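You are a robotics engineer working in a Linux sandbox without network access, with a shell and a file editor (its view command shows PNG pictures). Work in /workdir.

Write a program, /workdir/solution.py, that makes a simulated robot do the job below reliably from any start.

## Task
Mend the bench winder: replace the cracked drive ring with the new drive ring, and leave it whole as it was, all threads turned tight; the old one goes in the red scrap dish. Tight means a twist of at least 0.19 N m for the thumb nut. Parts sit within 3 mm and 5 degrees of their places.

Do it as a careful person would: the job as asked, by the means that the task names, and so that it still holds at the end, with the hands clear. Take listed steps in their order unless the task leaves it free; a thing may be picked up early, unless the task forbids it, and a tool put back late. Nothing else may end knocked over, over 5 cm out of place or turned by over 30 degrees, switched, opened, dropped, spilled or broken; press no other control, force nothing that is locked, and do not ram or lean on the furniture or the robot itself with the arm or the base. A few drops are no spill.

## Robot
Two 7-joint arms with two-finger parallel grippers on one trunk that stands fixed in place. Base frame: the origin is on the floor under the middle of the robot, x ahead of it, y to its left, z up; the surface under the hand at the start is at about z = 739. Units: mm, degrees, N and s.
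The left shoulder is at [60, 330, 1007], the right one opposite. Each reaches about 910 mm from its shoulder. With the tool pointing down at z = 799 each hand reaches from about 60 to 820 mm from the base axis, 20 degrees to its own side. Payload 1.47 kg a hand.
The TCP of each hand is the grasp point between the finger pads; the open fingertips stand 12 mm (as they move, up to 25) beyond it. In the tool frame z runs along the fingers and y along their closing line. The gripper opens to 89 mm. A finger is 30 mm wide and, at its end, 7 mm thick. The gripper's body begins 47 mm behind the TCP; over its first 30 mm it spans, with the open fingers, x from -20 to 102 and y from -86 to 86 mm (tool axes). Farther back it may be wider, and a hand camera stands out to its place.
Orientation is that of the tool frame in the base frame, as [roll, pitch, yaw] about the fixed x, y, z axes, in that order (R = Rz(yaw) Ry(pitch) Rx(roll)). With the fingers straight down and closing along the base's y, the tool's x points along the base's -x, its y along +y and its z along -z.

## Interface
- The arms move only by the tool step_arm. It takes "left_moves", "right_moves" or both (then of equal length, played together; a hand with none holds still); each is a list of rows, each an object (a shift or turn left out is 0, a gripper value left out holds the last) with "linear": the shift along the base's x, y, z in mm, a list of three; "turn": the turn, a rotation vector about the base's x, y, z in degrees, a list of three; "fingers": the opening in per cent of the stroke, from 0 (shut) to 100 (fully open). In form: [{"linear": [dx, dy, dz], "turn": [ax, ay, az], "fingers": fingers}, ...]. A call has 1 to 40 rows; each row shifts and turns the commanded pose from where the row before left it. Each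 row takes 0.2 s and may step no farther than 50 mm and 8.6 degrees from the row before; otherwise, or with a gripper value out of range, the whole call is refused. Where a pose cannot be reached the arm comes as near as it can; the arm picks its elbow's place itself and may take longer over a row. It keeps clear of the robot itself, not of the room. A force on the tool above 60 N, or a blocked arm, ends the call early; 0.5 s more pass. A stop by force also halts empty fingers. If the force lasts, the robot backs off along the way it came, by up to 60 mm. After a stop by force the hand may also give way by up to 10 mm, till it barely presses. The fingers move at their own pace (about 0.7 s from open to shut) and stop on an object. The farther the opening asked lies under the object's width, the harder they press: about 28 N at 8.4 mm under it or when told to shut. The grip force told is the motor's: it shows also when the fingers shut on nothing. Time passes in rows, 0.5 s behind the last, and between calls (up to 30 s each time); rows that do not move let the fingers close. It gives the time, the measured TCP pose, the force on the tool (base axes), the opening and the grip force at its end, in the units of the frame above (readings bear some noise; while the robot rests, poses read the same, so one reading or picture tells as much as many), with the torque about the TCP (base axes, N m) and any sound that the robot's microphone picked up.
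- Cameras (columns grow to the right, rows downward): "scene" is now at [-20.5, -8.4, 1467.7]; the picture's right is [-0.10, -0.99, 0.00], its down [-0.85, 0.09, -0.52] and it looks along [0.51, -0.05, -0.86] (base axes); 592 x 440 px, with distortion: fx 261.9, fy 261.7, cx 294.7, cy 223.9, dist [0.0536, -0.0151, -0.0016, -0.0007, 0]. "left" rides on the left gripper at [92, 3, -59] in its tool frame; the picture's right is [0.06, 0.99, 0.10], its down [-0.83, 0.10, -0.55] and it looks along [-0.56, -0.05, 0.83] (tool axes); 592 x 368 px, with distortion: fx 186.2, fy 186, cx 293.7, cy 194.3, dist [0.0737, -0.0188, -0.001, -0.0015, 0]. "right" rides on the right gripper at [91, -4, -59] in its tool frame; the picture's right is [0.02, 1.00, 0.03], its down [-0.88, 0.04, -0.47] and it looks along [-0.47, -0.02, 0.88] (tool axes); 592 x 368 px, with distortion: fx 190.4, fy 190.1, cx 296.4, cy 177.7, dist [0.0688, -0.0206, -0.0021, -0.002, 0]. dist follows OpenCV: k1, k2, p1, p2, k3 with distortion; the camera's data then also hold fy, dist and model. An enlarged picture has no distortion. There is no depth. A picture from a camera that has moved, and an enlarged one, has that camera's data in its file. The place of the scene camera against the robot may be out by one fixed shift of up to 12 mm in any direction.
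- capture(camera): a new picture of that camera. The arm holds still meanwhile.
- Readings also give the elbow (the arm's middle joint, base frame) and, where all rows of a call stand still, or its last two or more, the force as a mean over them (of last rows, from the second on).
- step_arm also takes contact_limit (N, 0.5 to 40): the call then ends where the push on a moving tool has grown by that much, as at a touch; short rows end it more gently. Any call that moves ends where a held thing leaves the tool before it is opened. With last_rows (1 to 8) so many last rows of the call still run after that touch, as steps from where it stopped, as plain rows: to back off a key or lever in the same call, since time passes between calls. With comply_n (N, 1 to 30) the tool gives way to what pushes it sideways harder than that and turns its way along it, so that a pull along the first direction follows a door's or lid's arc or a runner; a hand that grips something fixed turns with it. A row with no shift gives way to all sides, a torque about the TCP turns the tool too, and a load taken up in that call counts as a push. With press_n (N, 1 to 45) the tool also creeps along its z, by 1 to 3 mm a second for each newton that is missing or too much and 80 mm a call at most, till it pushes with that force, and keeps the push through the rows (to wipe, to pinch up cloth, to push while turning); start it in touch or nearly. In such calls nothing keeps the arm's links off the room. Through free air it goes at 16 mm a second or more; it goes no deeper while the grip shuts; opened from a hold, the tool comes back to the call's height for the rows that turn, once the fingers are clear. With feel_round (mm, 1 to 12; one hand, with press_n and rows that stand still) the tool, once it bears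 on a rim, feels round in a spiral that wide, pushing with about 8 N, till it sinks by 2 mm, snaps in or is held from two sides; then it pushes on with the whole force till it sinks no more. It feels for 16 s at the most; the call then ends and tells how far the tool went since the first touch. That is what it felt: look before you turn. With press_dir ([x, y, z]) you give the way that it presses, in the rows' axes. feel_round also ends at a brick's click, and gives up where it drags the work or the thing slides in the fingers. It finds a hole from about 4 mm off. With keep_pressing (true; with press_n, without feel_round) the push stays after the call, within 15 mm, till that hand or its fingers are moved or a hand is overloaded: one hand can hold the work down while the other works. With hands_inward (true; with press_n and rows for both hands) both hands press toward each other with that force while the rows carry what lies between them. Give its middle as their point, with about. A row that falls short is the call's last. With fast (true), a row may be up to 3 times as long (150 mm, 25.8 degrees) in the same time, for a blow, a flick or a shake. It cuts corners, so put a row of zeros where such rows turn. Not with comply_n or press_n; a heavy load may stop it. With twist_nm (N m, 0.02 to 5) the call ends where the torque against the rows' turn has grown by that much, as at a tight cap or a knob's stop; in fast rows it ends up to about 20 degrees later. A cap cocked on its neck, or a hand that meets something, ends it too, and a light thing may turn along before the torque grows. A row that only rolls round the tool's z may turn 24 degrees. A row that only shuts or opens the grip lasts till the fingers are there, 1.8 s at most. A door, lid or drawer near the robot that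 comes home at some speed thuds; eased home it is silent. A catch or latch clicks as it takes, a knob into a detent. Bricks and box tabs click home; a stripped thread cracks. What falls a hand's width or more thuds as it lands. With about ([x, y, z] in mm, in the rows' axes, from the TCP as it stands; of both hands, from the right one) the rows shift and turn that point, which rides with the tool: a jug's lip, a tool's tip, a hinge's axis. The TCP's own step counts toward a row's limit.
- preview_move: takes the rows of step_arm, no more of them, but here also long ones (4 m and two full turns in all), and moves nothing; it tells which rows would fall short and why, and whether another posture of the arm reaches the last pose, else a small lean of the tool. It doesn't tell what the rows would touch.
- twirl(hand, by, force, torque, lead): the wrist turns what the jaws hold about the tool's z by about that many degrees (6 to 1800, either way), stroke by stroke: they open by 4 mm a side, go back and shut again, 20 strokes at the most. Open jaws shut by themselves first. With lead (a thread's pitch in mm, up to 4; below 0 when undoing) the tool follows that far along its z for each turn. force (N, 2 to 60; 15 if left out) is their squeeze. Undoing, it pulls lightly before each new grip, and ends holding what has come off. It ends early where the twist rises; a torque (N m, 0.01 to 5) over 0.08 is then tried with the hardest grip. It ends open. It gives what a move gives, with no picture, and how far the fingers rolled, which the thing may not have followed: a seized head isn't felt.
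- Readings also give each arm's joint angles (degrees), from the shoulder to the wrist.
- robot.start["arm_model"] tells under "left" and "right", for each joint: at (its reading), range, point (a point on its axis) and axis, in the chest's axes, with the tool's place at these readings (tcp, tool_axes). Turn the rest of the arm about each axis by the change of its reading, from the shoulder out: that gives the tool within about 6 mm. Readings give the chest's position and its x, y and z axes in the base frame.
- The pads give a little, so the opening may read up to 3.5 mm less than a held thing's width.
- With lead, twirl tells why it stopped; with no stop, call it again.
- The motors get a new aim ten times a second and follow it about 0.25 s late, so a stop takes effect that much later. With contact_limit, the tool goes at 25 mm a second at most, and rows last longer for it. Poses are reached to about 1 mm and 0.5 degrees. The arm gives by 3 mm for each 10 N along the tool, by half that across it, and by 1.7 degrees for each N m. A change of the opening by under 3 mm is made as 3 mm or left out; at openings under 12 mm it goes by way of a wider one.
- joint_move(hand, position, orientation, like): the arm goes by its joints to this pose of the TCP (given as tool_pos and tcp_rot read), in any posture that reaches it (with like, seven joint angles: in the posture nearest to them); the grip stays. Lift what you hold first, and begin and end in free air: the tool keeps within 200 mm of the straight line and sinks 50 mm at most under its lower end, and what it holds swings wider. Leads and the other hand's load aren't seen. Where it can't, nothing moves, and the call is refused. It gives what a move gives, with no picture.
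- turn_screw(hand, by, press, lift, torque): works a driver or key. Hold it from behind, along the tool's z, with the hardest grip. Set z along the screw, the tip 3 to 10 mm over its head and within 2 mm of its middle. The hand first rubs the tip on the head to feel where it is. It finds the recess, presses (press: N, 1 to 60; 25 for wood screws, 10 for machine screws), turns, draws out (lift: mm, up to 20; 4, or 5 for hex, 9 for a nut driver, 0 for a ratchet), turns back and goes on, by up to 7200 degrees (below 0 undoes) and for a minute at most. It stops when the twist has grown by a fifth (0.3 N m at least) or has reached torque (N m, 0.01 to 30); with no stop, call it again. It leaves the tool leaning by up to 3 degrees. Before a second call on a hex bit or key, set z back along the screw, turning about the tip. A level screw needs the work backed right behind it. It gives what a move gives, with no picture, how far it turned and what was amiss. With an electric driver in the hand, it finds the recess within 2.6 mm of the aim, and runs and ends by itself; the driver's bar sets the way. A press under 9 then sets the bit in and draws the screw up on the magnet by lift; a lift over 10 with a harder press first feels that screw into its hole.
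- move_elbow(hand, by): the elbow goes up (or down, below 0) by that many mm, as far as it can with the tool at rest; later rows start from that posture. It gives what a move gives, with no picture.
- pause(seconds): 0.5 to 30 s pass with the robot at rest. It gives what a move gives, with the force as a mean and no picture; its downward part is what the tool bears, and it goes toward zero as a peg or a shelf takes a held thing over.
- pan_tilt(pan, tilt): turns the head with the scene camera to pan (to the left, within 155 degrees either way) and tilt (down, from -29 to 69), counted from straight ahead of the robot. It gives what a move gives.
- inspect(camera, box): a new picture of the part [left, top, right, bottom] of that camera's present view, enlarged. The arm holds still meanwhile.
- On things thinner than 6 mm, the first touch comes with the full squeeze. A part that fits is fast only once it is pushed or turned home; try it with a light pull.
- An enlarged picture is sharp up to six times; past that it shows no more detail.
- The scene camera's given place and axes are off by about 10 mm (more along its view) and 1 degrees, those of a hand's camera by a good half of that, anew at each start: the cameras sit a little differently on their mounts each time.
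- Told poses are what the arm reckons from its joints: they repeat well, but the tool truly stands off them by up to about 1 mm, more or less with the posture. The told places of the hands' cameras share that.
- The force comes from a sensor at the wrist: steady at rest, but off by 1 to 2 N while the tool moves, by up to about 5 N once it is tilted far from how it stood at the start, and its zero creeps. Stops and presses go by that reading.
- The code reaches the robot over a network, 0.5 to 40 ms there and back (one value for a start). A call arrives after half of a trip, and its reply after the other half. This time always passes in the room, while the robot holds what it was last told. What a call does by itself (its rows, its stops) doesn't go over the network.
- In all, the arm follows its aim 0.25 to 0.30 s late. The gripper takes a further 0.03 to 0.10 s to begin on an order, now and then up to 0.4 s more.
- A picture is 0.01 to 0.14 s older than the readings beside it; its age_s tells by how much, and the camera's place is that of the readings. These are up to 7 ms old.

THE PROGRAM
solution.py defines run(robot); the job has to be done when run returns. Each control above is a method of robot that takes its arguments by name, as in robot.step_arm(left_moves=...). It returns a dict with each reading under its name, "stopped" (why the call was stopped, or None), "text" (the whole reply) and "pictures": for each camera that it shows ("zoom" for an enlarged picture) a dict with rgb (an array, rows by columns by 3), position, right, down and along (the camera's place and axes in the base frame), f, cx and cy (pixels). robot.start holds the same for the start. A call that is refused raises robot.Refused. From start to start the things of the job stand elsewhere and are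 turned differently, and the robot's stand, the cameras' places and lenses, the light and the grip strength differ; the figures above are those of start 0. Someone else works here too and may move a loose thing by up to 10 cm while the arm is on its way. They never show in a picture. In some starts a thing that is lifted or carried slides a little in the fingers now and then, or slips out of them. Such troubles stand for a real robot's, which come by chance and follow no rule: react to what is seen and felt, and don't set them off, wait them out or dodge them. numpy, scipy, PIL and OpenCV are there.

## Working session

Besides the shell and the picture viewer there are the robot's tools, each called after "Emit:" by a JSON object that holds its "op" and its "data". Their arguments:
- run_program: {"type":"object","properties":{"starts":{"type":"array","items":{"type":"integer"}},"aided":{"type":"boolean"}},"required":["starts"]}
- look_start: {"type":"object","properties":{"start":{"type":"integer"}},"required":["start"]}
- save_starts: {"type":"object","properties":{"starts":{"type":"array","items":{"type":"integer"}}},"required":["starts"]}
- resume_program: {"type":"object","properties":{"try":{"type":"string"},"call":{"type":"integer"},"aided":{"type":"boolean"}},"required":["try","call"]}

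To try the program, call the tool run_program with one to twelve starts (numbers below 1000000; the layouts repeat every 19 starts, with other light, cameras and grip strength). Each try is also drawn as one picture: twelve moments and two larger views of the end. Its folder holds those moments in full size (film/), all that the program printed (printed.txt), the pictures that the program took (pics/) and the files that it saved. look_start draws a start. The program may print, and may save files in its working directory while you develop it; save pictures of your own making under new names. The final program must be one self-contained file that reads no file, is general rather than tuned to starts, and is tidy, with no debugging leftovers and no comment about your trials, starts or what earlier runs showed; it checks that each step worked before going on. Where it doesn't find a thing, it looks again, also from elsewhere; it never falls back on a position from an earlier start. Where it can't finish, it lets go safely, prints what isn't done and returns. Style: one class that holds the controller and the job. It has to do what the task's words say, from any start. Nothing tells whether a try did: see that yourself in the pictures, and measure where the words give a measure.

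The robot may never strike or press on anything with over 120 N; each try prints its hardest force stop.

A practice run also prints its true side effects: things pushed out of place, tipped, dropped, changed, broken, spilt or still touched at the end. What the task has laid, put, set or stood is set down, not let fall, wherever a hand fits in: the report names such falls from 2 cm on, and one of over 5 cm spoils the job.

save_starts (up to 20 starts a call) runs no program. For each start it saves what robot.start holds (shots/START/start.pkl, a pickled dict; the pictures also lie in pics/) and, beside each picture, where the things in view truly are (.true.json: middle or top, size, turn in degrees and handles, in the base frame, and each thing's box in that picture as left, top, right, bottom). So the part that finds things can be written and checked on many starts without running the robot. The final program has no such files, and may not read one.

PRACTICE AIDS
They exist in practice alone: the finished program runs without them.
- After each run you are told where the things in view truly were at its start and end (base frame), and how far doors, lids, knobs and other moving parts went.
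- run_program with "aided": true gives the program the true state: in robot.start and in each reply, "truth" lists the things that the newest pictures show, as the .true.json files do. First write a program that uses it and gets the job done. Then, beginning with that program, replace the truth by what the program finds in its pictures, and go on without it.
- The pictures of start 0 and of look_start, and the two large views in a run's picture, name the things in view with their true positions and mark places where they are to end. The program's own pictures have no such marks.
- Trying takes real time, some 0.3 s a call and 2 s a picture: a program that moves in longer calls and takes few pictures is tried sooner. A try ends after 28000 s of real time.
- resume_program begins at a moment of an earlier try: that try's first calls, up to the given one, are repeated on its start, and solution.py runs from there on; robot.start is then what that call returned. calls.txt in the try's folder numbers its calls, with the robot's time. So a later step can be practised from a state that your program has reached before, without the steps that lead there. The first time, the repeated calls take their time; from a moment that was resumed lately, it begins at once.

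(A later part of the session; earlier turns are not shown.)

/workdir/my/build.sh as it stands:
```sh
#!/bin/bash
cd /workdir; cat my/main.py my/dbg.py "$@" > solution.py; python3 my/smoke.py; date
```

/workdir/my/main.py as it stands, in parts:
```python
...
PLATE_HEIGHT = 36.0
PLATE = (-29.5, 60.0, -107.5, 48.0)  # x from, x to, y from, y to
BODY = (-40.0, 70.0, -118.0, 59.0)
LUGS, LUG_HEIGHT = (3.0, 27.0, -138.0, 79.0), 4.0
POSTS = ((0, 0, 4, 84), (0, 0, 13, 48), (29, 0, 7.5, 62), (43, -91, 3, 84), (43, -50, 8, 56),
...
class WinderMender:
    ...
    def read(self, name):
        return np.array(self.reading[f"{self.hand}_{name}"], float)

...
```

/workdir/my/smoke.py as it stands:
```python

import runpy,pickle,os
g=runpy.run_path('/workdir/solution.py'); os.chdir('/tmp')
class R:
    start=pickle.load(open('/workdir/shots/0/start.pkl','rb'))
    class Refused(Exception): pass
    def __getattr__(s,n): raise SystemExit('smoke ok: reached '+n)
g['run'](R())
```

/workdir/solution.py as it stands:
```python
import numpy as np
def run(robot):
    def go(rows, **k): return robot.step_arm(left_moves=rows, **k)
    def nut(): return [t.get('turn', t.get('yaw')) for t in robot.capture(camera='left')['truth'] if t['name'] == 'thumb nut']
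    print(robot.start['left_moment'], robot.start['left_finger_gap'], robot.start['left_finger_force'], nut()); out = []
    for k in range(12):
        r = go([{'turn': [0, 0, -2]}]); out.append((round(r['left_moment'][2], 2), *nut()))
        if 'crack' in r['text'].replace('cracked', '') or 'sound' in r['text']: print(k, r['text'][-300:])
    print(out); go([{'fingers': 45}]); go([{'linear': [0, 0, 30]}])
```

Emit:
{"op": "resume_program", "data": {"try": "029_start109", "call": 310, "aided": true}}

```text
start 109: the program ran to its end; ended at 537 s after 27 calls; force stops 0; side effects: none; picture: runs/031_start109/film.png
truly, at the start (base frame, mm): new drive ring middle [349.0, 95.0, 749.0], turned 176.0 degrees; clamp collar middle [383.0, -17.0, 811.0], turned -93.0 degrees; thumb nut middle [383.0, -17.0, 823.0], turned -93.0 degrees; cracked drive ring middle [383.0, -17.0, 799.0], turned -93.0 degrees; red scrap dish top [346.0, -258.0, 746.0], turned -93.0 degrees; waist section middle [484.0, -400.0, 762.0], turned -56.0 degrees; leaflet middle [612.0, 33.0, 875.0], turned -106.0 degrees; bust section middle [366.0, -413.0, 760.0], turned -121.0 degrees; scrap dish middle [346.0, -258.0, 757.0], turned -93.0 degrees; shoulder section middle [463.0, -529.0, 773.0], turned -98.0 degrees; hip section middle [357.0, -582.0, 767.0], turned -70.0 degrees
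truly, at the end (base frame, mm): new drive ring middle [383.0, -17.0, 799.0], turned 127.0 degrees; clamp collar middle [382.0, -17.0, 811.0], turned -94.0 degrees; thumb nut middle [383.0, -17.0, 823.0], turned 50.0 degrees; cracked drive ring middle [348.0, -259.0, 753.0], turned -97.0 degrees; red scrap dish top [346.0, -258.0, 746.0], turned -93.0 degrees; leaflet middle [612.0, 33.0, 875.0], turned -106.0 degrees; scrap dish middle [346.0, -258.0, 757.0], turned -93.0 degrees; hip section middle [357.0, -582.0, 767.0], turned -70.0 degrees; bust section middle [366.0, -413.0, 760.0], turned -121.0 degrees; shoulder section middle [463.0, -529.0, 773.0], turned -98.0 degrees; waist section middle [484.0, -400.0, 762.0], turned -56.0 degrees; cast iron foot middle [399.0, -778.0, 759.0], turned -147.0 degrees
[-0.03, -0.12, -0.09] 27.6 24.3 [57.0]
[(0.23, 56.0), (0.39, 54.0), (0.41, 52.0), (0.53, 52.0), (0.51, 51.0), (0.44, 51.0), (0.38, 50.0), (0.48, 50.0), (0.41, 50.0), (0.41, 50.0), (0.39, 50.0), (0.37, 50.0)]
```

```bash
cd /workdir && python3 - <<'E'
p='my/main.py'
s=open(p).read()
old='''PLATE = (-29.5, 60.0, -107.5, 48.0)  # x from, x to, y from, y to
BODY = (-40.0, 70.0, -118.0, 59.0)
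'''
new='''BODY = (-40.0, 70.0, -118.0, 59.0)  # x from, x to, y from, y to
'''
assert old in s
open(p,'w').write(s.replace(old,new))
E
cp my/main.py solution.py && python3 -c "import solution; print('ok')" && grep -nw PLATE solution.py; sed -n 38,48p solution.py
```

```text
ok
PITCH = 1.25
TWIST_WANTED, TWIST_ENOUGH = 0.27, 0.21

# The winder at scale 1, from the foot of its spindle: x to its back, y to its left.
SPINDLE_HEIGHT = 83.3
PLATE_HEIGHT = 36.0
BODY = (-40.0, 70.0, -118.0, 59.0)  # x from, x to, y from, y to
LUGS, LUG_HEIGHT = (3.0, 27.0, -138.0, 79.0), 4.0
POSTS = ((0, 0, 4, 84), (0, 0, 13, 48), (29, 0, 7.5, 62), (43, -91, 3, 84), (43, -50, 8, 56),
         (-12, -85, 4, 54), (15, 69, 5, 7), (15, -128, 5, 7))  # x, y, radius, height
DISH_HEIGHT, DISH_FLOOR = 28.0, 4.0
```

Emit:
{"op": "run_program", "data": {"starts": [110,111,112,113,114,115,116,117,118,2019,30020,400021]}}

```text
start 110: the program ran to its end; ended at 619 s after 362 calls; force stops 0; side effects: none; picture: runs/032_start110/film.png
truly, at the start (base frame, mm): new drive ring middle [720.0, 200.0, 741.0], turned -160.0 degrees; clamp collar middle [695.0, 53.0, 796.0], turned -87.0 degrees; thumb nut middle [695.0, 53.0, 807.0], turned -87.0 degrees; cracked drive ring middle [695.0, 53.0, 785.0], turned -87.0 degrees; red scrap dish top [669.0, -214.0, 739.0], turned -92.0 degrees; scrap dish middle [669.0, -214.0, 749.0], turned -92.0 degrees; bust section middle [614.0, -372.0, 754.0], turned -93.0 degrees
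truly, at the end (base frame, mm): new drive ring middle [694.0, 53.0, 785.0], turned -173.0 degrees; clamp collar middle [694.0, 53.0, 796.0], turned -88.0 degrees; thumb nut middle [695.0, 53.0, 807.0], turned 131.0 degrees; cracked drive ring middle [670.0, -214.0, 745.0], turned -70.0 degrees; red scrap dish top [669.0, -214.0, 739.0], turned -92.0 degrees
The thumb nut took a twist of 0.31 N m.
The winder is mended.

start 111: the program ran to its end; ended at 573 s after 323 calls; force stops 0; side effects: none; picture: runs/032_start111/film.png
truly, at the start (base frame, mm): new drive ring middle [476.0, 145.0, 750.0], turned -92.0 degrees; clamp collar middle [425.0, 3.0, 808.0], turned -91.0 degrees; thumb nut middle [425.0, 3.0, 819.0], turned -91.0 degrees; cracked drive ring middle [425.0, 3.0, 796.0], turned -91.0 degrees; red scrap dish top [357.0, -245.0, 748.0], turned -110.0 degrees; scrap dish middle [357.0, -245.0, 758.0], turned -110.0 degrees; waist section middle [493.0, -408.0, 767.0], turned -117.0 degrees; leaflet middle [679.0, -132.0, 886.0], turned -93.0 degrees; bust section middle [403.0, -418.0, 762.0], turned -100.0 degrees; shoulder section middle [493.0, -538.0, 771.0], turned -81.0 degrees
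truly, at the end (base frame, mm): new drive ring middle [426.0, 3.0, 796.0], turned -92.0 degrees; clamp collar middle [425.0, 3.0, 808.0], turned -92.0 degrees; thumb nut middle [425.0, 3.0, 819.0], turned 143.0 degrees; cracked drive ring middle [357.0, -246.0, 755.0], turned -91.0 degrees; red scrap dish top [357.0, -245.0, 748.0], turned -110.0 degrees; hip section middle [351.0, -598.0, 767.0], turned -104.0 degrees; bust section middle [403.0, -418.0, 762.0], turned -100.0 degrees; shoulder section middle [493.0, -538.0, 771.0], turned -81.0 degrees; cast iron foot middle [485.0, -704.0, 759.0], turned -138.0 degrees; waist section middle [493.0, -408.0, 767.0], turned -117.0 degrees
The thumb nut took a twist of 0.27 N m.
The winder is mended.

start 112: the program ran to its end; ended at 508 s after 282 calls; force stops 0; side effects: none; picture: runs/032_start112/film.png
truly, at the start (base frame, mm): new drive ring middle [323.0, 93.0, 748.0], turned 37.0 degrees; clamp collar middle [376.0, -13.0, 809.0], turned -93.0 degrees; thumb nut middle [376.0, -13.0, 821.0], turned -93.0 degrees; cracked drive ring middle [376.0, -13.0, 797.0], turned -93.0 degrees; red scrap dish top [341.0, -250.0, 746.0], turned -78.0 degrees; leaflet middle [574.0, -141.0, 882.0], turned -95.0 degrees; waist section middle [410.0, -416.0, 765.0], turned -62.0 degrees; shoulder section middle [490.0, -523.0, 769.0], turned -123.0 degrees; scrap dish middle [341.0, -250.0, 757.0], turned -78.0 degrees; bust section middle [288.0, -385.0, 761.0], turned -105.0 degrees; hip section middle [347.0, -532.0, 765.0], turned -116.0 degrees; leaflet middle [645.0, -707.0, 882.0], turned -93.0 degrees
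truly, at the end (base frame, mm): new drive ring middle [375.0, -12.0, 797.0], turned 53.0 degrees; clamp collar middle [375.0, -13.0, 809.0], turned -99.0 degrees; thumb nut middle [376.0, -13.0, 821.0], turned 145.0 degrees; cracked drive ring middle [341.0, -251.0, 753.0], turned -81.0 degrees; red scrap dish top [341.0, -250.0, 746.0], turned -78.0 degrees; hip section middle [347.0, -532.0, 765.0], turned -116.0 degrees; bust section middle [288.0, -385.0, 761.0], turned -105.0 degrees; cast iron foot middle [363.0, -736.0, 757.0], turned -112.0 degrees; waist section middle [410.0, -416.0, 765.0], turned -62.0 degrees; shoulder section middle [490.0, -523.0, 769.0], turned -123.0 degrees
The thumb nut took a twist of 0.41 N m.
The winder is mended.

start 113: the program ran to its end; ended at 582 s after 333 calls; force stops 0; side effects: none; picture: runs/032_start113/film.png
truly, at the start (base frame, mm): new drive ring middle [455.0, 44.0, 755.0], turned 152.0 degrees; clamp collar middle [441.0, -69.0, 817.0], turned -97.0 degrees; thumb nut middle [441.0, -69.0, 829.0], turned -97.0 degrees; cracked drive ring middle [441.0, -69.0, 805.0], turned -97.0 degrees; red scrap dish top [374.0, -321.0, 752.0], turned -84.0 degrees; scrap dish middle [374.0, -321.0, 762.0], turned -84.0 degrees; waist section middle [429.0, -485.0, 769.0], turned -145.0 degrees; bust section middle [314.0, -456.0, 768.0], turned -39.0 degrees; leaflet middle [634.0, -92.0, 888.0], turned -97.0 degrees; shoulder section middle [424.0, -613.0, 777.0], turned -82.0 degrees; hip section middle [300.0, -630.0, 772.0], turned -122.0 degrees
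truly, at the end (base frame, mm): new drive ring middle [441.0, -69.0, 805.0], turned -148.0 degrees; clamp collar middle [441.0, -69.0, 817.0], turned -98.0 degrees; thumb nut middle [441.0, -69.0, 829.0], turned 163.0 degrees; cracked drive ring middle [374.0, -321.0, 759.0], turned -121.0 degrees; red scrap dish top [374.0, -321.0, 752.0], turned -84.0 degrees; hip section middle [300.0, -630.0, 772.0], turned -122.0 degrees; bust section middle [314.0, -456.0, 768.0], turned -39.0 degrees; shoulder section middle [424.0, -613.0, 777.0], turned -82.0 degrees; waist section middle [429.0, -485.0, 769.0], turned -145.0 degrees; cast iron foot middle [412.0, -746.0, 766.0], turned -107.0 degrees; scrap dish middle [374.0, -321.0, 762.0], turned -84.0 degrees
The thumb nut took a twist of 0.31 N m.
The winder is mended.

start 114: the program ran to its end; ended at 530 s after 321 calls; force stops 0; side effects: none; picture: runs/032_start114/film.png
truly, at the start (base frame, mm): new drive ring middle [389.0, 197.0, 746.0], turned 134.0 degrees; clamp collar middle [466.0, 86.0, 808.0], turned -88.0 degrees; thumb nut middle [466.0, 86.0, 820.0], turned -88.0 degrees; cracked drive ring middle [466.0, 86.0, 795.0], turned -88.0 degrees; red scrap dish top [430.0, -136.0, 743.0], turned -105.0 degrees; scrap dish middle [430.0, -136.0, 754.0], turned -105.0 degrees; leaflet middle [714.0, 138.0, 867.0], turned -80.0 degrees
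truly, at the end (base frame, mm): new drive ring middle [466.0, 86.0, 796.0], turned 97.0 degrees; clamp collar middle [466.0, 87.0, 808.0], turned -89.0 degrees; thumb nut middle [466.0, 86.0, 820.0], turned 27.0 degrees; cracked drive ring middle [430.0, -137.0, 750.0], turned -88.0 degrees; red scrap dish top [430.0, -137.0, 743.0], turned -105.0 degrees; hip section middle [415.0, -496.0, 763.0], turned -35.0 degrees
The thumb nut took a twist of 0.28 N m.
The winder is mended.

start 115: the program ran to its end; ended at 482 s after 286 calls; force stops 0; side effects: none; picture: runs/032_start115/film.png
truly, at the start (base frame, mm): new drive ring middle [499.0, 251.0, 744.0], turned 43.0 degrees; clamp collar middle [503.0, 124.0, 803.0], turned -91.0 degrees; thumb nut middle [503.0, 124.0, 814.0], turned -91.0 degrees; cracked drive ring middle [503.0, 124.0, 791.0], turned -91.0 degrees; red scrap dish top [454.0, -91.0, 742.0], turned -100.0 degrees; scrap dish middle [454.0, -91.0, 753.0], turned -100.0 degrees; bust section middle [508.0, -304.0, 757.0], turned -105.0 degrees; leaflet middle [722.0, 87.0, 881.0], turned -84.0 degrees
truly, at the end (base frame, mm): new drive ring middle [504.0, 124.0, 791.0], turned 27.0 degrees; clamp collar middle [503.0, 124.0, 803.0], turned -96.0 degrees; thumb nut middle [503.0, 124.0, 814.0], turned 26.0 degrees; cracked drive ring middle [457.0, -92.0, 748.0], turned -91.0 degrees; red scrap dish top [454.0, -91.0, 742.0], turned -100.0 degrees; hip section middle [400.0, -403.0, 762.0], turned -54.0 degrees; cast iron foot middle [499.0, -569.0, 753.0], turned -96.0 degrees
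The thumb nut took a twist of 0.27 N m.
The winder is mended.

start 116: the program ran to its end; ended at 643 s after 366 calls; force stops 0; side effects: none; picture: runs/032_start116/film.png
truly, at the start (base frame, mm): new drive ring middle [606.0, 169.0, 755.0], turned -79.0 degrees; clamp collar middle [695.0, 62.0, 811.0], turned -93.0 degrees; thumb nut middle [695.0, 62.0, 822.0], turned -93.0 degrees; cracked drive ring middle [695.0, 62.0, 800.0], turned -93.0 degrees; red scrap dish top [642.0, -167.0, 753.0], turned -93.0 degrees; scrap dish middle [642.0, -167.0, 764.0], turned -93.0 degrees; bust section middle [605.0, -341.0, 768.0], turned -34.0 degrees
truly, at the end (base frame, mm): new drive ring middle [695.0, 61.0, 800.0], turned -83.0 degrees; clamp collar middle [695.0, 62.0, 811.0], turned -98.0 degrees; thumb nut middle [695.0, 62.0, 822.0], turned -178.0 degrees; cracked drive ring middle [644.0, -168.0, 760.0], turned -115.0 degrees; red scrap dish top [643.0, -167.0, 753.0], turned -93.0 degrees; hip section middle [546.0, -500.0, 772.0], turned -76.0 degrees
Looking again: the cracked drive ring slipped out of the fingers.
The thumb nut took a twist of 0.32 N m.
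The winder is mended.

start 117: the program ran to its end; ended at 598 s after 385 calls; force stops 0; side effects: none; picture: runs/032_start117/film.png
truly, at the start (base frame, mm): new drive ring middle [362.0, 113.0, 753.0], turned 150.0 degrees; clamp collar middle [477.0, -18.0, 812.0], turned -90.0 degrees; thumb nut middle [477.0, -18.0, 823.0], turned -90.0 degrees; cracked drive ring middle [477.0, -18.0, 800.0], turned -90.0 degrees; red scrap dish top [421.0, -243.0, 750.0], turned -72.0 degrees; scrap dish middle [421.0, -243.0, 760.0], turned -72.0 degrees; bust section middle [424.0, -390.0, 764.0], turned -123.0 degrees; leaflet middle [687.0, -97.0, 875.0], turned -86.0 degrees; waist section middle [557.0, -490.0, 768.0], turned -114.0 degrees
truly, at the end (base frame, mm): new drive ring middle [477.0, -18.0, 800.0], turned 146.0 degrees; clamp collar middle [477.0, -18.0, 812.0], turned -167.0 degrees; thumb nut middle [477.0, -18.0, 824.0], turned 15.0 degrees; cracked drive ring middle [422.0, -243.0, 757.0], turned -78.0 degrees; red scrap dish top [422.0, -244.0, 750.0], turned -72.0 degrees; hip section middle [414.0, -635.0, 769.0], turned -132.0 degrees; bust section middle [424.0, -390.0, 764.0], turned -123.0 degrees
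The thumb nut took a twist of 0.26 N m.
The winder is mended.

start 118: the program ran to its end; ended at 582 s after 306 calls; force stops 0; side effects: none; picture: runs/032_start118/film.png
truly, at the start (base frame, mm): new drive ring middle [411.0, 247.0, 746.0], turned -22.0 degrees; clamp collar middle [465.0, 73.0, 804.0], turned -91.0 degrees; thumb nut middle [465.0, 73.0, 815.0], turned -91.0 degrees; cracked drive ring middle [465.0, 73.0, 793.0], turned -91.0 degrees; red scrap dish top [393.0, -163.0, 744.0], turned -103.0 degrees; scrap dish middle [393.0, -163.0, 754.0], turned -103.0 degrees; leaflet middle [697.0, 169.0, 873.0], turned -90.0 degrees; bust section middle [388.0, -327.0, 758.0], turned -95.0 degrees
truly, at the end (base frame, mm): new drive ring middle [465.0, 72.0, 793.0], turned 10.0 degrees; clamp collar middle [464.0, 72.0, 804.0], turned -93.0 degrees; thumb nut middle [465.0, 73.0, 815.0], turned 33.0 degrees; cracked drive ring middle [393.0, -164.0, 750.0], turned -104.0 degrees; red scrap dish top [393.0, -164.0, 744.0], turned -103.0 degrees; hip section middle [426.0, -466.0, 764.0], turned -137.0 degrees; shoulder section middle [502.0, -526.0, 767.0], turned -52.0 degrees; bust section middle [388.0, -327.0, 758.0], turned -95.0 degrees
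The thumb nut took a twist of 0.35 N m.
The winder is mended.

start 2019: the program ran to its end; ended at 554 s after 326 calls; force stops 0; side effects: none; picture: runs/032_start2019/film.png
truly, at the start (base frame, mm): new drive ring middle [460.0, 296.0, 749.0], turned -23.0 degrees; clamp collar middle [526.0, 60.0, 810.0], turned -95.0 degrees; thumb nut middle [526.0, 60.0, 822.0], turned -95.0 degrees; cracked drive ring middle [526.0, 60.0, 798.0], turned -95.0 degrees; red scrap dish top [453.0, -170.0, 746.0], turned -113.0 degrees; scrap dish middle [453.0, -170.0, 756.0], turned -113.0 degrees; bust section middle [417.0, -382.0, 762.0], turned -136.0 degrees; waist section middle [558.0, -432.0, 764.0], turned -164.0 degrees; leaflet middle [783.0, -68.0, 875.0], turned -102.0 degrees; hip section middle [460.0, -479.0, 766.0], turned -47.0 degrees
truly, at the end (base frame, mm): new drive ring middle [526.0, 60.0, 798.0], turned -44.0 degrees; clamp collar middle [526.0, 60.0, 810.0], turned -96.0 degrees; thumb nut middle [526.0, 60.0, 822.0], turned -177.0 degrees; cracked drive ring middle [453.0, -172.0, 753.0], turned -115.0 degrees; red scrap dish top [453.0, -170.0, 746.0], turned -113.0 degrees; hip section middle [460.0, -479.0, 766.0], turned -47.0 degrees; bust section middle [417.0, -382.0, 762.0], turned -136.0 degrees; cast iron foot middle [493.0, -619.0, 760.0], turned -74.0 degrees
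The thumb nut took a twist of 0.30 N m.
The winder is mended.

start 30020: the program ran to its end; ended at 501 s after 308 calls; force stops 0; side effects: none; picture: runs/032_start30020/film.png
truly, at the start (base frame, mm): new drive ring middle [389.0, 197.0, 746.0], turned 134.0 degrees; clamp collar middle [466.0, 86.0, 808.0], turned -88.0 degrees; thumb nut middle [466.0, 86.0, 820.0], turned -88.0 degrees; cracked drive ring middle [466.0, 86.0, 795.0], turned -88.0 degrees; red scrap dish top [430.0, -136.0, 743.0], turned -105.0 degrees; scrap dish middle [430.0, -136.0, 754.0], turned -105.0 degrees; bust section middle [440.0, -330.0, 757.0], turned -127.0 degrees; waist section middle [551.0, -349.0, 760.0], turned -151.0 degrees; shoulder section middle [605.0, -438.0, 766.0], turned -109.0 degrees; hip section middle [415.0, -496.0, 763.0], turned -35.0 degrees
truly, at the end (base frame, mm): new drive ring middle [466.0, 86.0, 796.0], turned 129.0 degrees; clamp collar middle [466.0, 87.0, 808.0], turned -88.0 degrees; thumb nut middle [466.0, 86.0, 820.0], turned 24.0 degrees; cracked drive ring middle [433.0, -137.0, 750.0], turned -88.0 degrees; red scrap dish top [430.0, -136.0, 743.0], turned -105.0 degrees; hip section middle [415.0, -496.0, 763.0], turned -35.0 degrees
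The thumb nut took a twist of 0.29 N m.
The winder is mended.

start 400021: the program ran to its end; ended at 548 s after 322 calls; force stops 0; side effects: none; picture: runs/032_start400021/film.png
truly, at the start (base frame, mm): new drive ring middle [349.0, 95.0, 749.0], turned 176.0 degrees; clamp collar middle [383.0, -17.0, 811.0], turned -93.0 degrees; thumb nut middle [383.0, -17.0, 823.0], turned -93.0 degrees; cracked drive ring middle [383.0, -17.0, 799.0], turned -93.0 degrees; red scrap dish top [346.0, -258.0, 746.0], turned -93.0 degrees; leaflet middle [612.0, 33.0, 875.0], turned -106.0 degrees; scrap dish middle [346.0, -258.0, 757.0], turned -93.0 degrees; bust section middle [366.0, -413.0, 760.0], turned -121.0 degrees; waist section middle [484.0, -400.0, 762.0], turned -56.0 degrees; shoulder section middle [463.0, -529.0, 773.0], turned -98.0 degrees
truly, at the end (base frame, mm): new drive ring middle [383.0, -16.0, 799.0], turned 127.0 degrees; clamp collar middle [383.0, -17.0, 811.0], turned -93.0 degrees; thumb nut middle [383.0, -17.0, 823.0], turned 56.0 degrees; cracked drive ring middle [348.0, -259.0, 753.0], turned -97.0 degrees; red scrap dish top [346.0, -258.0, 746.0], turned -93.0 degrees; hip section middle [357.0, -582.0, 767.0], turned -70.0 degrees; bust section middle [366.0, -413.0, 760.0], turned -121.0 degrees; shoulder section middle [463.0, -529.0, 773.0], turned -98.0 degrees; cast iron foot middle [399.0, -778.0, 759.0], turned -147.0 degrees; waist section middle [484.0, -400.0, 762.0], turned -56.0 degrees
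The thumb nut took a twist of 0.35 N m.
The winder is mended.
```

View /workdir/runs/032_start116/film.png

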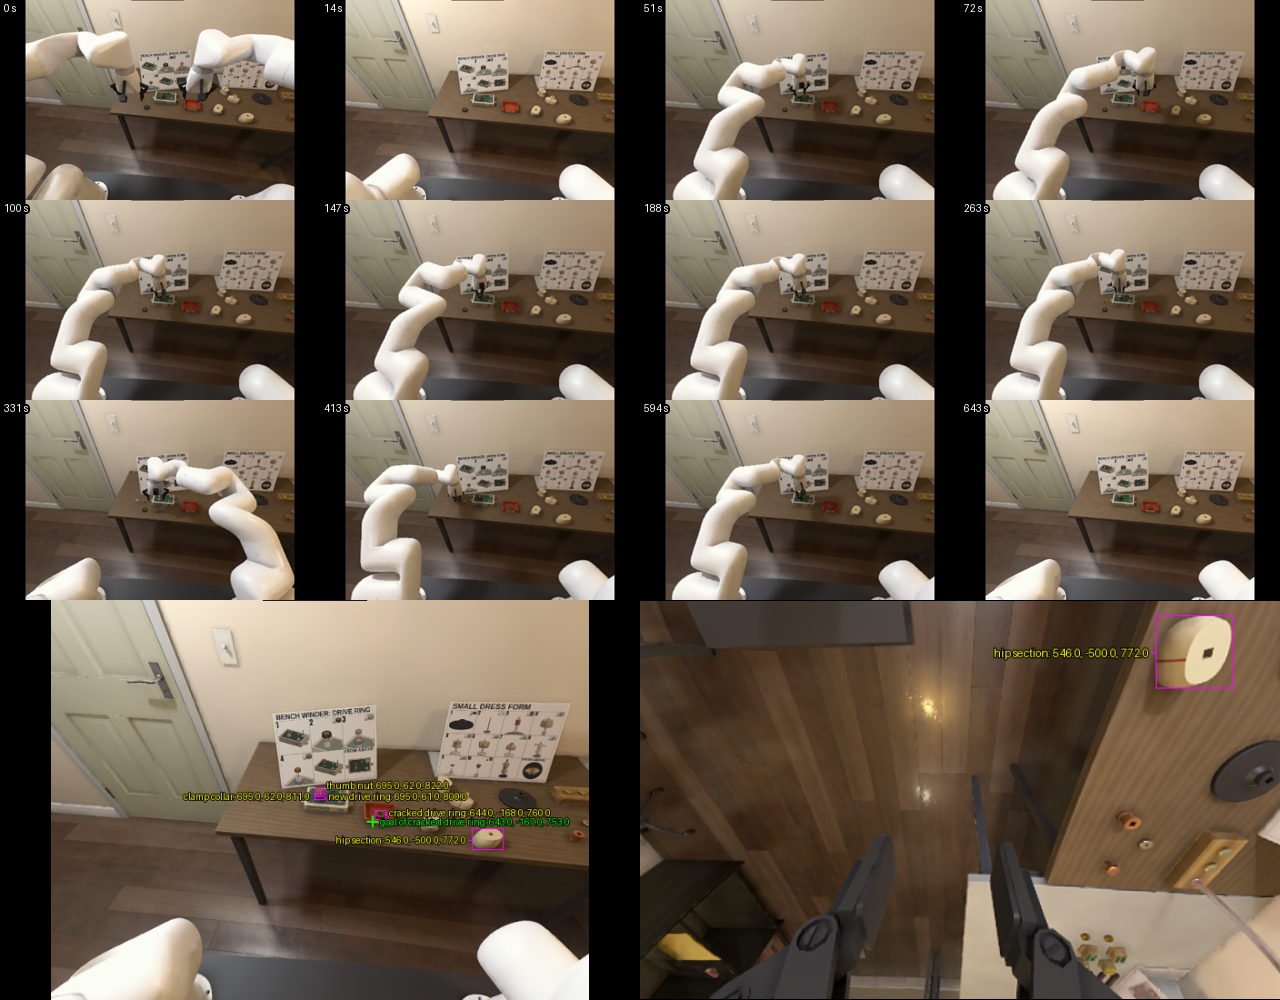

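```bash
cd /workdir && ls runs/032_start117/pics | grep png | wc -l && python3 - <<'E'
import glob,cv2,numpy as np
fs=sorted(glob.glob('runs/032_start117/pics/*zoom*.png'))
print(len(fs))
ims=[]
for f in fs:
    im=cv2.resize(cv2.imread(f),(176,110),interpolation=cv2.INTER_AREA)
    cv2.putText(im,f.split('/')[-1][:3],(2,12),0,0.45,(0,255,255),1); ims.append(im)
while len(ims)%9: ims.append(ims[0]*0)
cv2.imwrite('my/a.png',np.vstack([np.hstack(ims[i:i+9]) for i in range(0,len(ims),9)]))
E
```

```text
54
49
```

View /workdir/my/a.png

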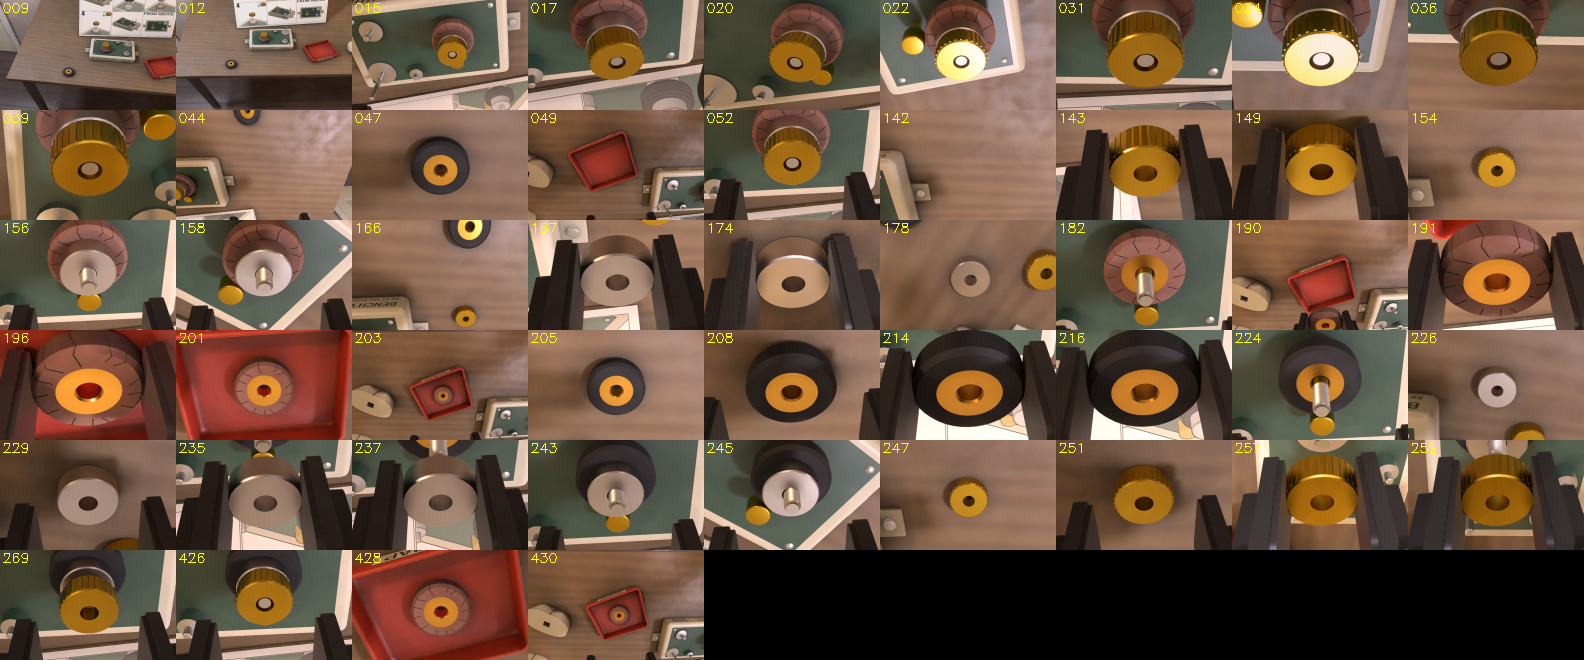

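```bash
cd /workdir && cat my/build.sh my/dbg.py my/lib.py my/stat.sh | head -150; for d in runs/029_* runs/032_*; do echo -n "$(basename $d):$(ls $d/pics | grep -c 'zoom.png') "; done; python3 - <<'E'
import cv2,numpy as np
ims=[cv2.imread(f'/workdir/runs/032_start117/pics/{n}_zoom.png') for n in (156,158,243,245)]
cv2.imwrite('/workdir/my/a.png',np.vstack([np.hstack(ims[:2]),np.hstack(ims[2:])]))
E
```

```text
#!/bin/bash
cd /workdir; cat my/main.py my/dbg.py "$@" > solution.py; python3 my/smoke.py; date


# ======================= development wrapper =======================
import pickle, time, traceback, inspect as _insp
np.set_printoptions(precision=2, suppress=True, linewidth=250)
def _f(v):
    if isinstance(v, dict): return '<view>' if 'rgb' in v else str({k: _f(x) for k, x in v.items()})
    if isinstance(v, (list, tuple)): return '(' + ','.join(_f(x) for x in v[:6]) + ')' if len(str(len(v))) < 3 and not (v and isinstance(v[0], tuple) and isinstance(v[0][0], dict)) else '[%d]' % len(v)
    if isinstance(v, (float, np.floating)): return '%.3f' % v if abs(v) < 2 else '%.1f' % v
    if callable(v): return 'fn'
    return ' '.join(str(v).split())
def instrument(robot):
    log = open('log.txt', 'w'); st = {'d': 0, 'n': 0, 'T': {}, 'views': [], 'new': {}}
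    def say(*a): print('  ' * st['d'] + ' '.join(map(str, a)), file=log, flush=True)
    class Proxy:
        start = robot.start; Refused = robot.Refused
        def __getattr__(s, name):
            def call(**k):
                st['n'] += 1
                r = getattr(robot, name)(**k)
                if r.get('pictures'):
                    st['new'] = {t['name']: t for t in r.get('truth', [])}; st['T'].update(st['new'])
                if name in ('step_arm', 'joint_move', 'twirl'):
                    h = m.hand
                    skip = ('time_s', 'left_', 'right_', 'chest', 'head pan', 'left joints allow', 'right joints allow')
                    extra = [l[:130].replace('the force on the tool changed by as much as was asked', 'CONTACT').split('; the commanded')[0] for l in r['text'].split('\n') if not l.startswith(skip)]
                    say('.#%d' % st['n'], 't', r['time_s'], h[0], *r[h + '_tool_pos'], '|', *r[h + '_tcp_rot'], 'F', *r[h + '_ft_force'], 'Mz', r[h + '_moment'][2], 'gap', r[h + '_finger_gap'], r[h + '_finger_force'], 'q7', round(r[h + '_joint angles'][6]), *['%s=%s' % (a, _f(b)) for a, b in k.items() if 'moves' not in a], *extra)
                return r
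            return call
    m = WinderMender(Proxy())
    quiet = 'plan_rows reach_tilt rise askew walled_off room spots looks_like describe_arm read rotation step fingers reaches middle_yaw easy_yaw move creep travel other_hand corrected enlarge size seat from_winder winder_distance dish_box dish_distance on_spindle floor_at obstacles grips grip_height held_top height_for run hand_view see shut_on hand_room use'.split()
    def wrap(name, fn):
        def w(*a, **k):
            leaf = name in ('see_face', 'looks_like', 'best_grip', 'cracked', 'fit_camera', 'see_dish', 'hand_picture', 'see_pose')
            if not leaf: say('>' + name, *[_f(x) for x in a])
            st['d'] += 1
            try: r = fn(*a, **k)
            finally: st['d'] -= 1
            if name in ('hand_picture', 'scene_view'):
                v = m.corrected(r) if name == 'hand_picture' else r
                st['views'].append(dict(view=dict(v, rgb=cv2.imencode('.png', v['rgb'])[1]), n=st['n'], args=a, by=[f.function for f in _insp.stack()[1:9] if f.function != 'w'], T=dict(st['new']), held=m.held, hold=np.copy(m.hold), tcp=m.read('tool_pos'), yaw=m.yaw, scale=m.scale, table=m.table, spindle=m.spindle, heading=m.heading, places=dict(m.places), dish=m.dish))
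                say('pic', len(st['views']) - 1)
                return r
            x = ''
            part = m.held if name == 'check_hold' else next((p for p in a if isinstance(p, str) and p in PARTS), None)
            if name in ('check_hold', 'see_lying', 'see_on_spindle', 'look_all_round') and part in st['new']:
                t = st['new'][part]; x = 'TRUE %s top %.1f tilt %s' % (t['centre'][:2], (t['centre'][2] + sum(t['foot_top_z'])) / 3 + m.size(part, 'height') / 2, t['tilt'])
            if name == 'check_hold': x += ' hold %s top %s' % (_f(m.hold), _f(m.held_top()))
            if name == 'see_dish': x = _f(m.dish)
            if name == 'try_winder': x = 'spindle %s table %.1f scale %.3f heading %.1f err %s' % (_f(m.spindle), m.table, m.scale, m.heading, _f(m.arm['mount error']))
            if r is not None or x or name.startswith('see'): say('<' + name, *([_f(p) for p in a[1:3]] if name == 'looks_like' else []), _f(r), x)
            return r
        return w
    for name, fn in vars(WinderMender).items():
        if callable(fn) and not name.startswith('_') and name not in quiet and not _insp.isgeneratorfunction(fn):
            setattr(m, name, wrap(name, getattr(m, name)))
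    m.say = say; m.st = st
    return m
def run(robot):
    m = instrument(robot); _M.append(m); t = time.process_time()
    try: script(m)
    except Exception as e: print('EXC %r %s' % (e, [(f.name, f.lineno) for f in traceback.extract_tb(e.__traceback__) if f.name != 'w'][-7:]))
    finally:
        pickle.dump(m.st['views'], open('views.pkl', 'wb')); m.say('cpu', time.process_time() - t)
def script(m):
    m.run()
_find_disc = find_disc
def find_disc(*a):
    t = time.process_time(); r = _find_disc(*a)
    _M[0].say('DISC', _f(r), 'cpu %.1f' % (time.process_time() - t)); return r
_M = []
import sys,pickle,glob; sys.path.insert(0,'/workdir/my')
from main import *
from mont import mont
np.set_printoptions(precision=2,suppress=True,linewidth=220)
def views(run):
    V=pickle.load(open(glob.glob(f'/workdir/runs/{run}/views.pkl')[0],'rb'))
    for v in V: v['view']['rgb']=cv2.imdecode(v['view']['rgb'],1)
    return V
def bgr(v,txt=''):
    im=np.ascontiguousarray(v['view']['rgb'][:,:,::-1]); cv2.putText(im,txt,(4,22),0,.8,(0,255,255),2); return im
def top(view,c,half,n=400):
    im,_=plan(view,np.array(c,float),half,2*half/n); return np.ascontiguousarray(np.clip(im[::-1,::-1,::-1],0,255).astype(np.uint8))
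def mender(v):
    m=WinderMender.__new__(WinderMender)
    for k in 'scale table spindle heading dish held hold'.split(): setattr(m,k,v[k])
    m.places=dict(v['places']); m.hand_view=lambda *a:v['view']; return m
if __name__=='__main__':
    ims=[]
    for a in sys.argv[3:]:
        run,idx=a.split(':'); V=views(run)
        ims+=[bgr(V[int(i)],f'{run} {i}') for i in idx.split(',')]
    mont(ims,'/workdir/my/a.png',int(sys.argv[1]),int(sys.argv[2]))
#!/bin/bash
for d in /workdir/runs/$1_*; do l=$d/log.txt; echo "$(basename $d) pickF $(grep -c '<pick False' $l) drag $(grep -c '>drag_clear' $l) chg $(grep -c '>changes' $l) round $(grep -c '>look_all_round' $l) holdF $(grep -c '<check_hold False' $l) setF $(grep -c '<set_down False' $l) slideF $(grep -c '<slide_on False' $l) feel $(grep -c 'feel_round' $l) reach $(grep -c 'out of reach' $l) spinN $(grep -c '<see_on_spindle None' $l) nips $(grep -c '>nip_nut' $l) calF $(grep -c '<calibrate_on_nut False' $l)"; done
029_start100:52 029_start101:47 029_start102:53 029_start103:48 029_start104:50 029_start105:47 029_start106:47 029_start107:47 029_start108:47 029_start109:48 032_start110:67 032_start111:47 032_start112:48 032_start113:61 032_start114:52 032_start115:47 032_start116:59 032_start117:49 032_start118:54 032_start2019:47 032_start30020:47 032_start400021:48 
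```

View /workdir/my/a.png

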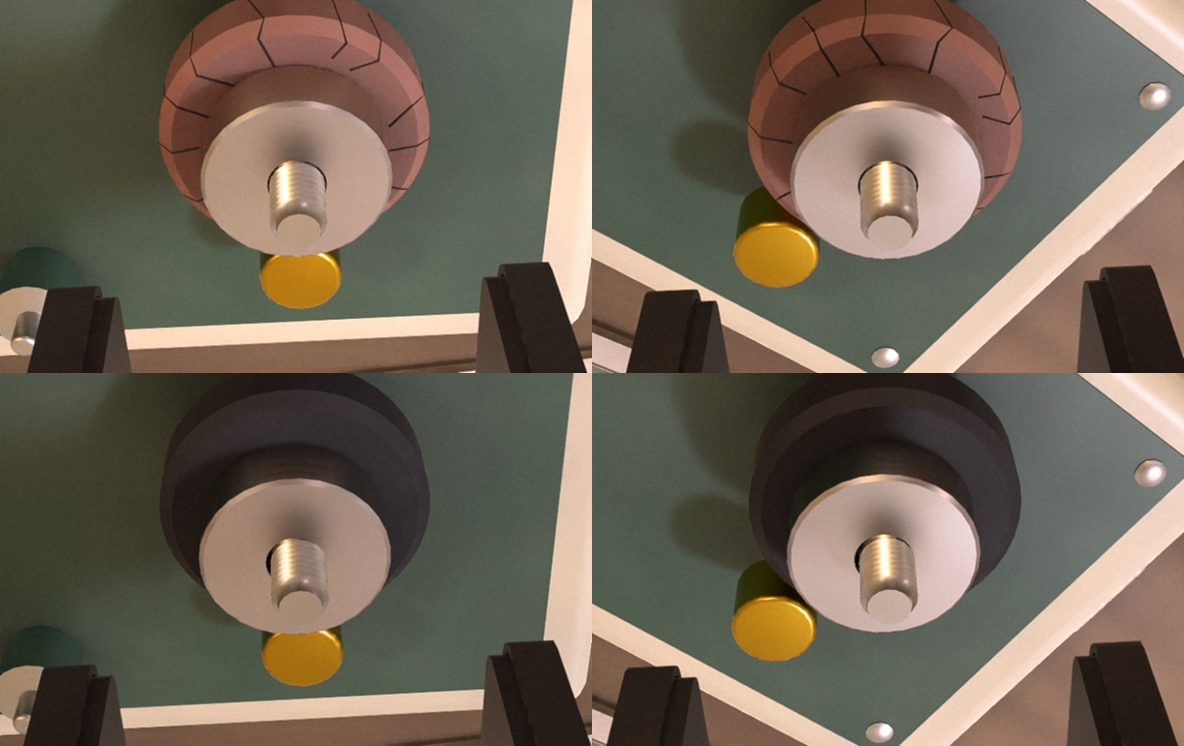

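```bash
cd /workdir && my/build.sh
```

```text
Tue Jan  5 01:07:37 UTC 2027smoke ok: reached step_arm
```

Emit:
{"op": "run_program", "data": {"starts": [117,102,113,114,118,110], "aided": true}}

```text
start 117: the program ran to its end; ended at 517 s after 305 calls; force stops 0; side effects: none; picture: runs/033_start117/film.png
truly, at the start (base frame, mm): new drive ring middle [362.0, 113.0, 753.0], turned 150.0 degrees; clamp collar middle [477.0, -18.0, 812.0], turned -90.0 degrees; thumb nut middle [477.0, -18.0, 823.0], turned -90.0 degrees; cracked drive ring middle [477.0, -18.0, 800.0], turned -90.0 degrees; red scrap dish top [421.0, -243.0, 750.0], turned -72.0 degrees; scrap dish middle [421.0, -243.0, 760.0], turned -72.0 degrees; bust section middle [424.0, -390.0, 764.0], turned -123.0 degrees; leaflet middle [687.0, -97.0, 875.0], turned -86.0 degrees; waist section middle [557.0, -490.0, 768.0], turned -114.0 degrees
truly, at the end (base frame, mm): new drive ring middle [477.0, -18.0, 800.0], turned 149.0 degrees; clamp collar middle [477.0, -18.0, 812.0], turned -91.0 degrees; thumb nut middle [477.0, -18.0, 824.0], turned 19.0 degrees; cracked drive ring middle [421.0, -244.0, 757.0], turned -78.0 degrees; red scrap dish top [421.0, -243.0, 750.0], turned -72.0 degrees; hip section middle [414.0, -635.0, 769.0], turned -132.0 degrees; bust section middle [424.0, -390.0, 764.0], turned -123.0 degrees
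The thumb nut took a twist of 0.27 N m.
The winder is mended.

start 102: the program ran to its end; ended at 586 s after 335 calls; force stops 0; side effects: none; picture: runs/033_start102/film.png
truly, at the start (base frame, mm): new drive ring middle [471.0, 340.0, 750.0], turned 128.0 degrees; clamp collar middle [380.0, 88.0, 811.0], turned -92.0 degrees; thumb nut middle [380.0, 88.0, 823.0], turned -92.0 degrees; cracked drive ring middle [380.0, 88.0, 799.0], turned -92.0 degrees; red scrap dish top [333.0, -138.0, 748.0], turned -89.0 degrees; leaflet middle [594.0, -22.0, 869.0], turned -94.0 degrees; scrap dish middle [333.0, -138.0, 759.0], turned -89.0 degrees; bust section middle [327.0, -313.0, 763.0], turned -96.0 degrees; waist section middle [436.0, -325.0, 766.0], turned -96.0 degrees
truly, at the end (base frame, mm): new drive ring middle [380.0, 88.0, 799.0], turned 152.0 degrees; clamp collar middle [380.0, 88.0, 811.0], turned -93.0 degrees; thumb nut middle [380.0, 88.0, 823.0], turned 58.0 degrees; cracked drive ring middle [336.0, -139.0, 755.0], turned -92.0 degrees; red scrap dish top [334.0, -139.0, 748.0], turned -89.0 degrees; hip section middle [278.0, -429.0, 765.0], turned -78.0 degrees; shoulder section middle [428.0, -500.0, 773.0], turned -88.0 degrees; cast iron foot middle [449.0, -678.0, 761.0], turned -116.0 degrees; bust section middle [327.0, -313.0, 763.0], turned -96.0 degrees; waist section middle [436.0, -325.0, 766.0], turned -96.0 degrees
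The thumb nut took a twist of 0.27 N m.
The winder is mended.

start 113: the program ran to its end; ended at 574 s after 330 calls; force stops 0; side effects: none; picture: runs/033_start113/film.png
truly, at the start (base frame, mm): new drive ring middle [455.0, 44.0, 755.0], turned 152.0 degrees; clamp collar middle [441.0, -69.0, 817.0], turned -97.0 degrees; thumb nut middle [441.0, -69.0, 829.0], turned -97.0 degrees; cracked drive ring middle [441.0, -69.0, 805.0], turned -97.0 degrees; red scrap dish top [374.0, -321.0, 752.0], turned -84.0 degrees; scrap dish middle [374.0, -321.0, 762.0], turned -84.0 degrees; waist section middle [429.0, -485.0, 769.0], turned -145.0 degrees; bust section middle [314.0, -456.0, 768.0], turned -39.0 degrees; leaflet middle [634.0, -92.0, 888.0], turned -97.0 degrees; shoulder section middle [424.0, -613.0, 777.0], turned -82.0 degrees; hip section middle [300.0, -630.0, 772.0], turned -122.0 degrees
truly, at the end (base frame, mm): new drive ring middle [441.0, -69.0, 805.0], turned -148.0 degrees; clamp collar middle [441.0, -69.0, 817.0], turned -98.0 degrees; thumb nut middle [441.0, -69.0, 829.0], turned 162.0 degrees; cracked drive ring middle [374.0, -321.0, 759.0], turned -122.0 degrees; red scrap dish top [374.0, -321.0, 752.0], turned -84.0 degrees; hip section middle [300.0, -630.0, 772.0], turned -122.0 degrees; bust section middle [314.0, -456.0, 768.0], turned -39.0 degrees; shoulder section middle [424.0, -613.0, 777.0], turned -82.0 degrees; waist section middle [429.0, -485.0, 769.0], turned -145.0 degrees; cast iron foot middle [412.0, -746.0, 766.0], turned -107.0 degrees; scrap dish middle [374.0, -321.0, 762.0], turned -84.0 degrees
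The thumb nut took a twist of 0.31 N m.
The winder is mended.

start 114: the program ran to its end; ended at 595 s after 341 calls; force stops 0; side effects: none; picture: runs/033_start114/film.png
truly, at the start (base frame, mm): new drive ring middle [389.0, 197.0, 746.0], turned 134.0 degrees; clamp collar middle [466.0, 86.0, 808.0], turned -88.0 degrees; thumb nut middle [466.0, 86.0, 820.0], turned -88.0 degrees; cracked drive ring middle [466.0, 86.0, 795.0], turned -88.0 degrees; red scrap dish top [430.0, -136.0, 743.0], turned -105.0 degrees; scrap dish middle [430.0, -136.0, 754.0], turned -105.0 degrees; leaflet middle [714.0, 138.0, 867.0], turned -80.0 degrees
truly, at the end (base frame, mm): new drive ring middle [465.0, 87.0, 796.0], turned 173.0 degrees; clamp collar middle [466.0, 86.0, 808.0], turned -89.0 degrees; thumb nut middle [466.0, 86.0, 820.0], turned 26.0 degrees; cracked drive ring middle [433.0, -137.0, 750.0], turned -88.0 degrees; red scrap dish top [430.0, -137.0, 743.0], turned -105.0 degrees; hip section middle [415.0, -496.0, 763.0], turned -35.0 degrees
The thumb nut took a twist of 0.27 N m.
The winder is mended.

start 118: the program ran to its end; ended at 565 s after 301 calls; force stops 0; side effects: none; picture: runs/033_start118/film.png
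truly, at the start (base frame, mm): new drive ring middle [411.0, 247.0, 746.0], turned -22.0 degrees; clamp collar middle [465.0, 73.0, 804.0], turned -91.0 degrees; thumb nut middle [465.0, 73.0, 815.0], turned -91.0 degrees; cracked drive ring middle [465.0, 73.0, 793.0], turned -91.0 degrees; red scrap dish top [393.0, -163.0, 744.0], turned -103.0 degrees; scrap dish middle [393.0, -163.0, 754.0], turned -103.0 degrees; leaflet middle [697.0, 169.0, 873.0], turned -90.0 degrees; bust section middle [388.0, -327.0, 758.0], turned -95.0 degrees
truly, at the end (base frame, mm): new drive ring middle [465.0, 73.0, 793.0], turned -34.0 degrees; clamp collar middle [465.0, 72.0, 804.0], turned -93.0 degrees; thumb nut middle [465.0, 73.0, 815.0], turned 9.0 degrees; cracked drive ring middle [394.0, -164.0, 750.0], turned -104.0 degrees; red scrap dish top [393.0, -163.0, 744.0], turned -103.0 degrees; hip section middle [426.0, -466.0, 764.0], turned -137.0 degrees; shoulder section middle [502.0, -526.0, 767.0], turned -52.0 degrees; bust section middle [388.0, -327.0, 758.0], turned -95.0 degrees
Looking again: the thumb nut slipped out of the fingers.
The thumb nut took a twist of 0.34 N m.
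The winder is mended.

start 110: the program ran to its end; ended at 595 s after 349 calls; force stops 0; side effects: none; picture: runs/033_start110/film.png
truly, at the start (base frame, mm): new drive ring middle [720.0, 200.0, 741.0], turned -160.0 degrees; clamp collar middle [695.0, 53.0, 796.0], turned -87.0 degrees; thumb nut middle [695.0, 53.0, 807.0], turned -87.0 degrees; cracked drive ring middle [695.0, 53.0, 785.0], turned -87.0 degrees; red scrap dish top [669.0, -214.0, 739.0], turned -92.0 degrees; scrap dish middle [669.0, -214.0, 749.0], turned -92.0 degrees; bust section middle [614.0, -372.0, 754.0], turned -93.0 degrees
truly, at the end (base frame, mm): new drive ring middle [695.0, 53.0, 785.0], turned -172.0 degrees; clamp collar middle [694.0, 53.0, 796.0], turned -88.0 degrees; thumb nut middle [695.0, 53.0, 807.0], turned 132.0 degrees; cracked drive ring middle [670.0, -214.0, 745.0], turned -103.0 degrees; red scrap dish top [669.0, -214.0, 739.0], turned -92.0 degrees
The thumb nut took a twist of 0.31 N m.
The winder is mended.
```

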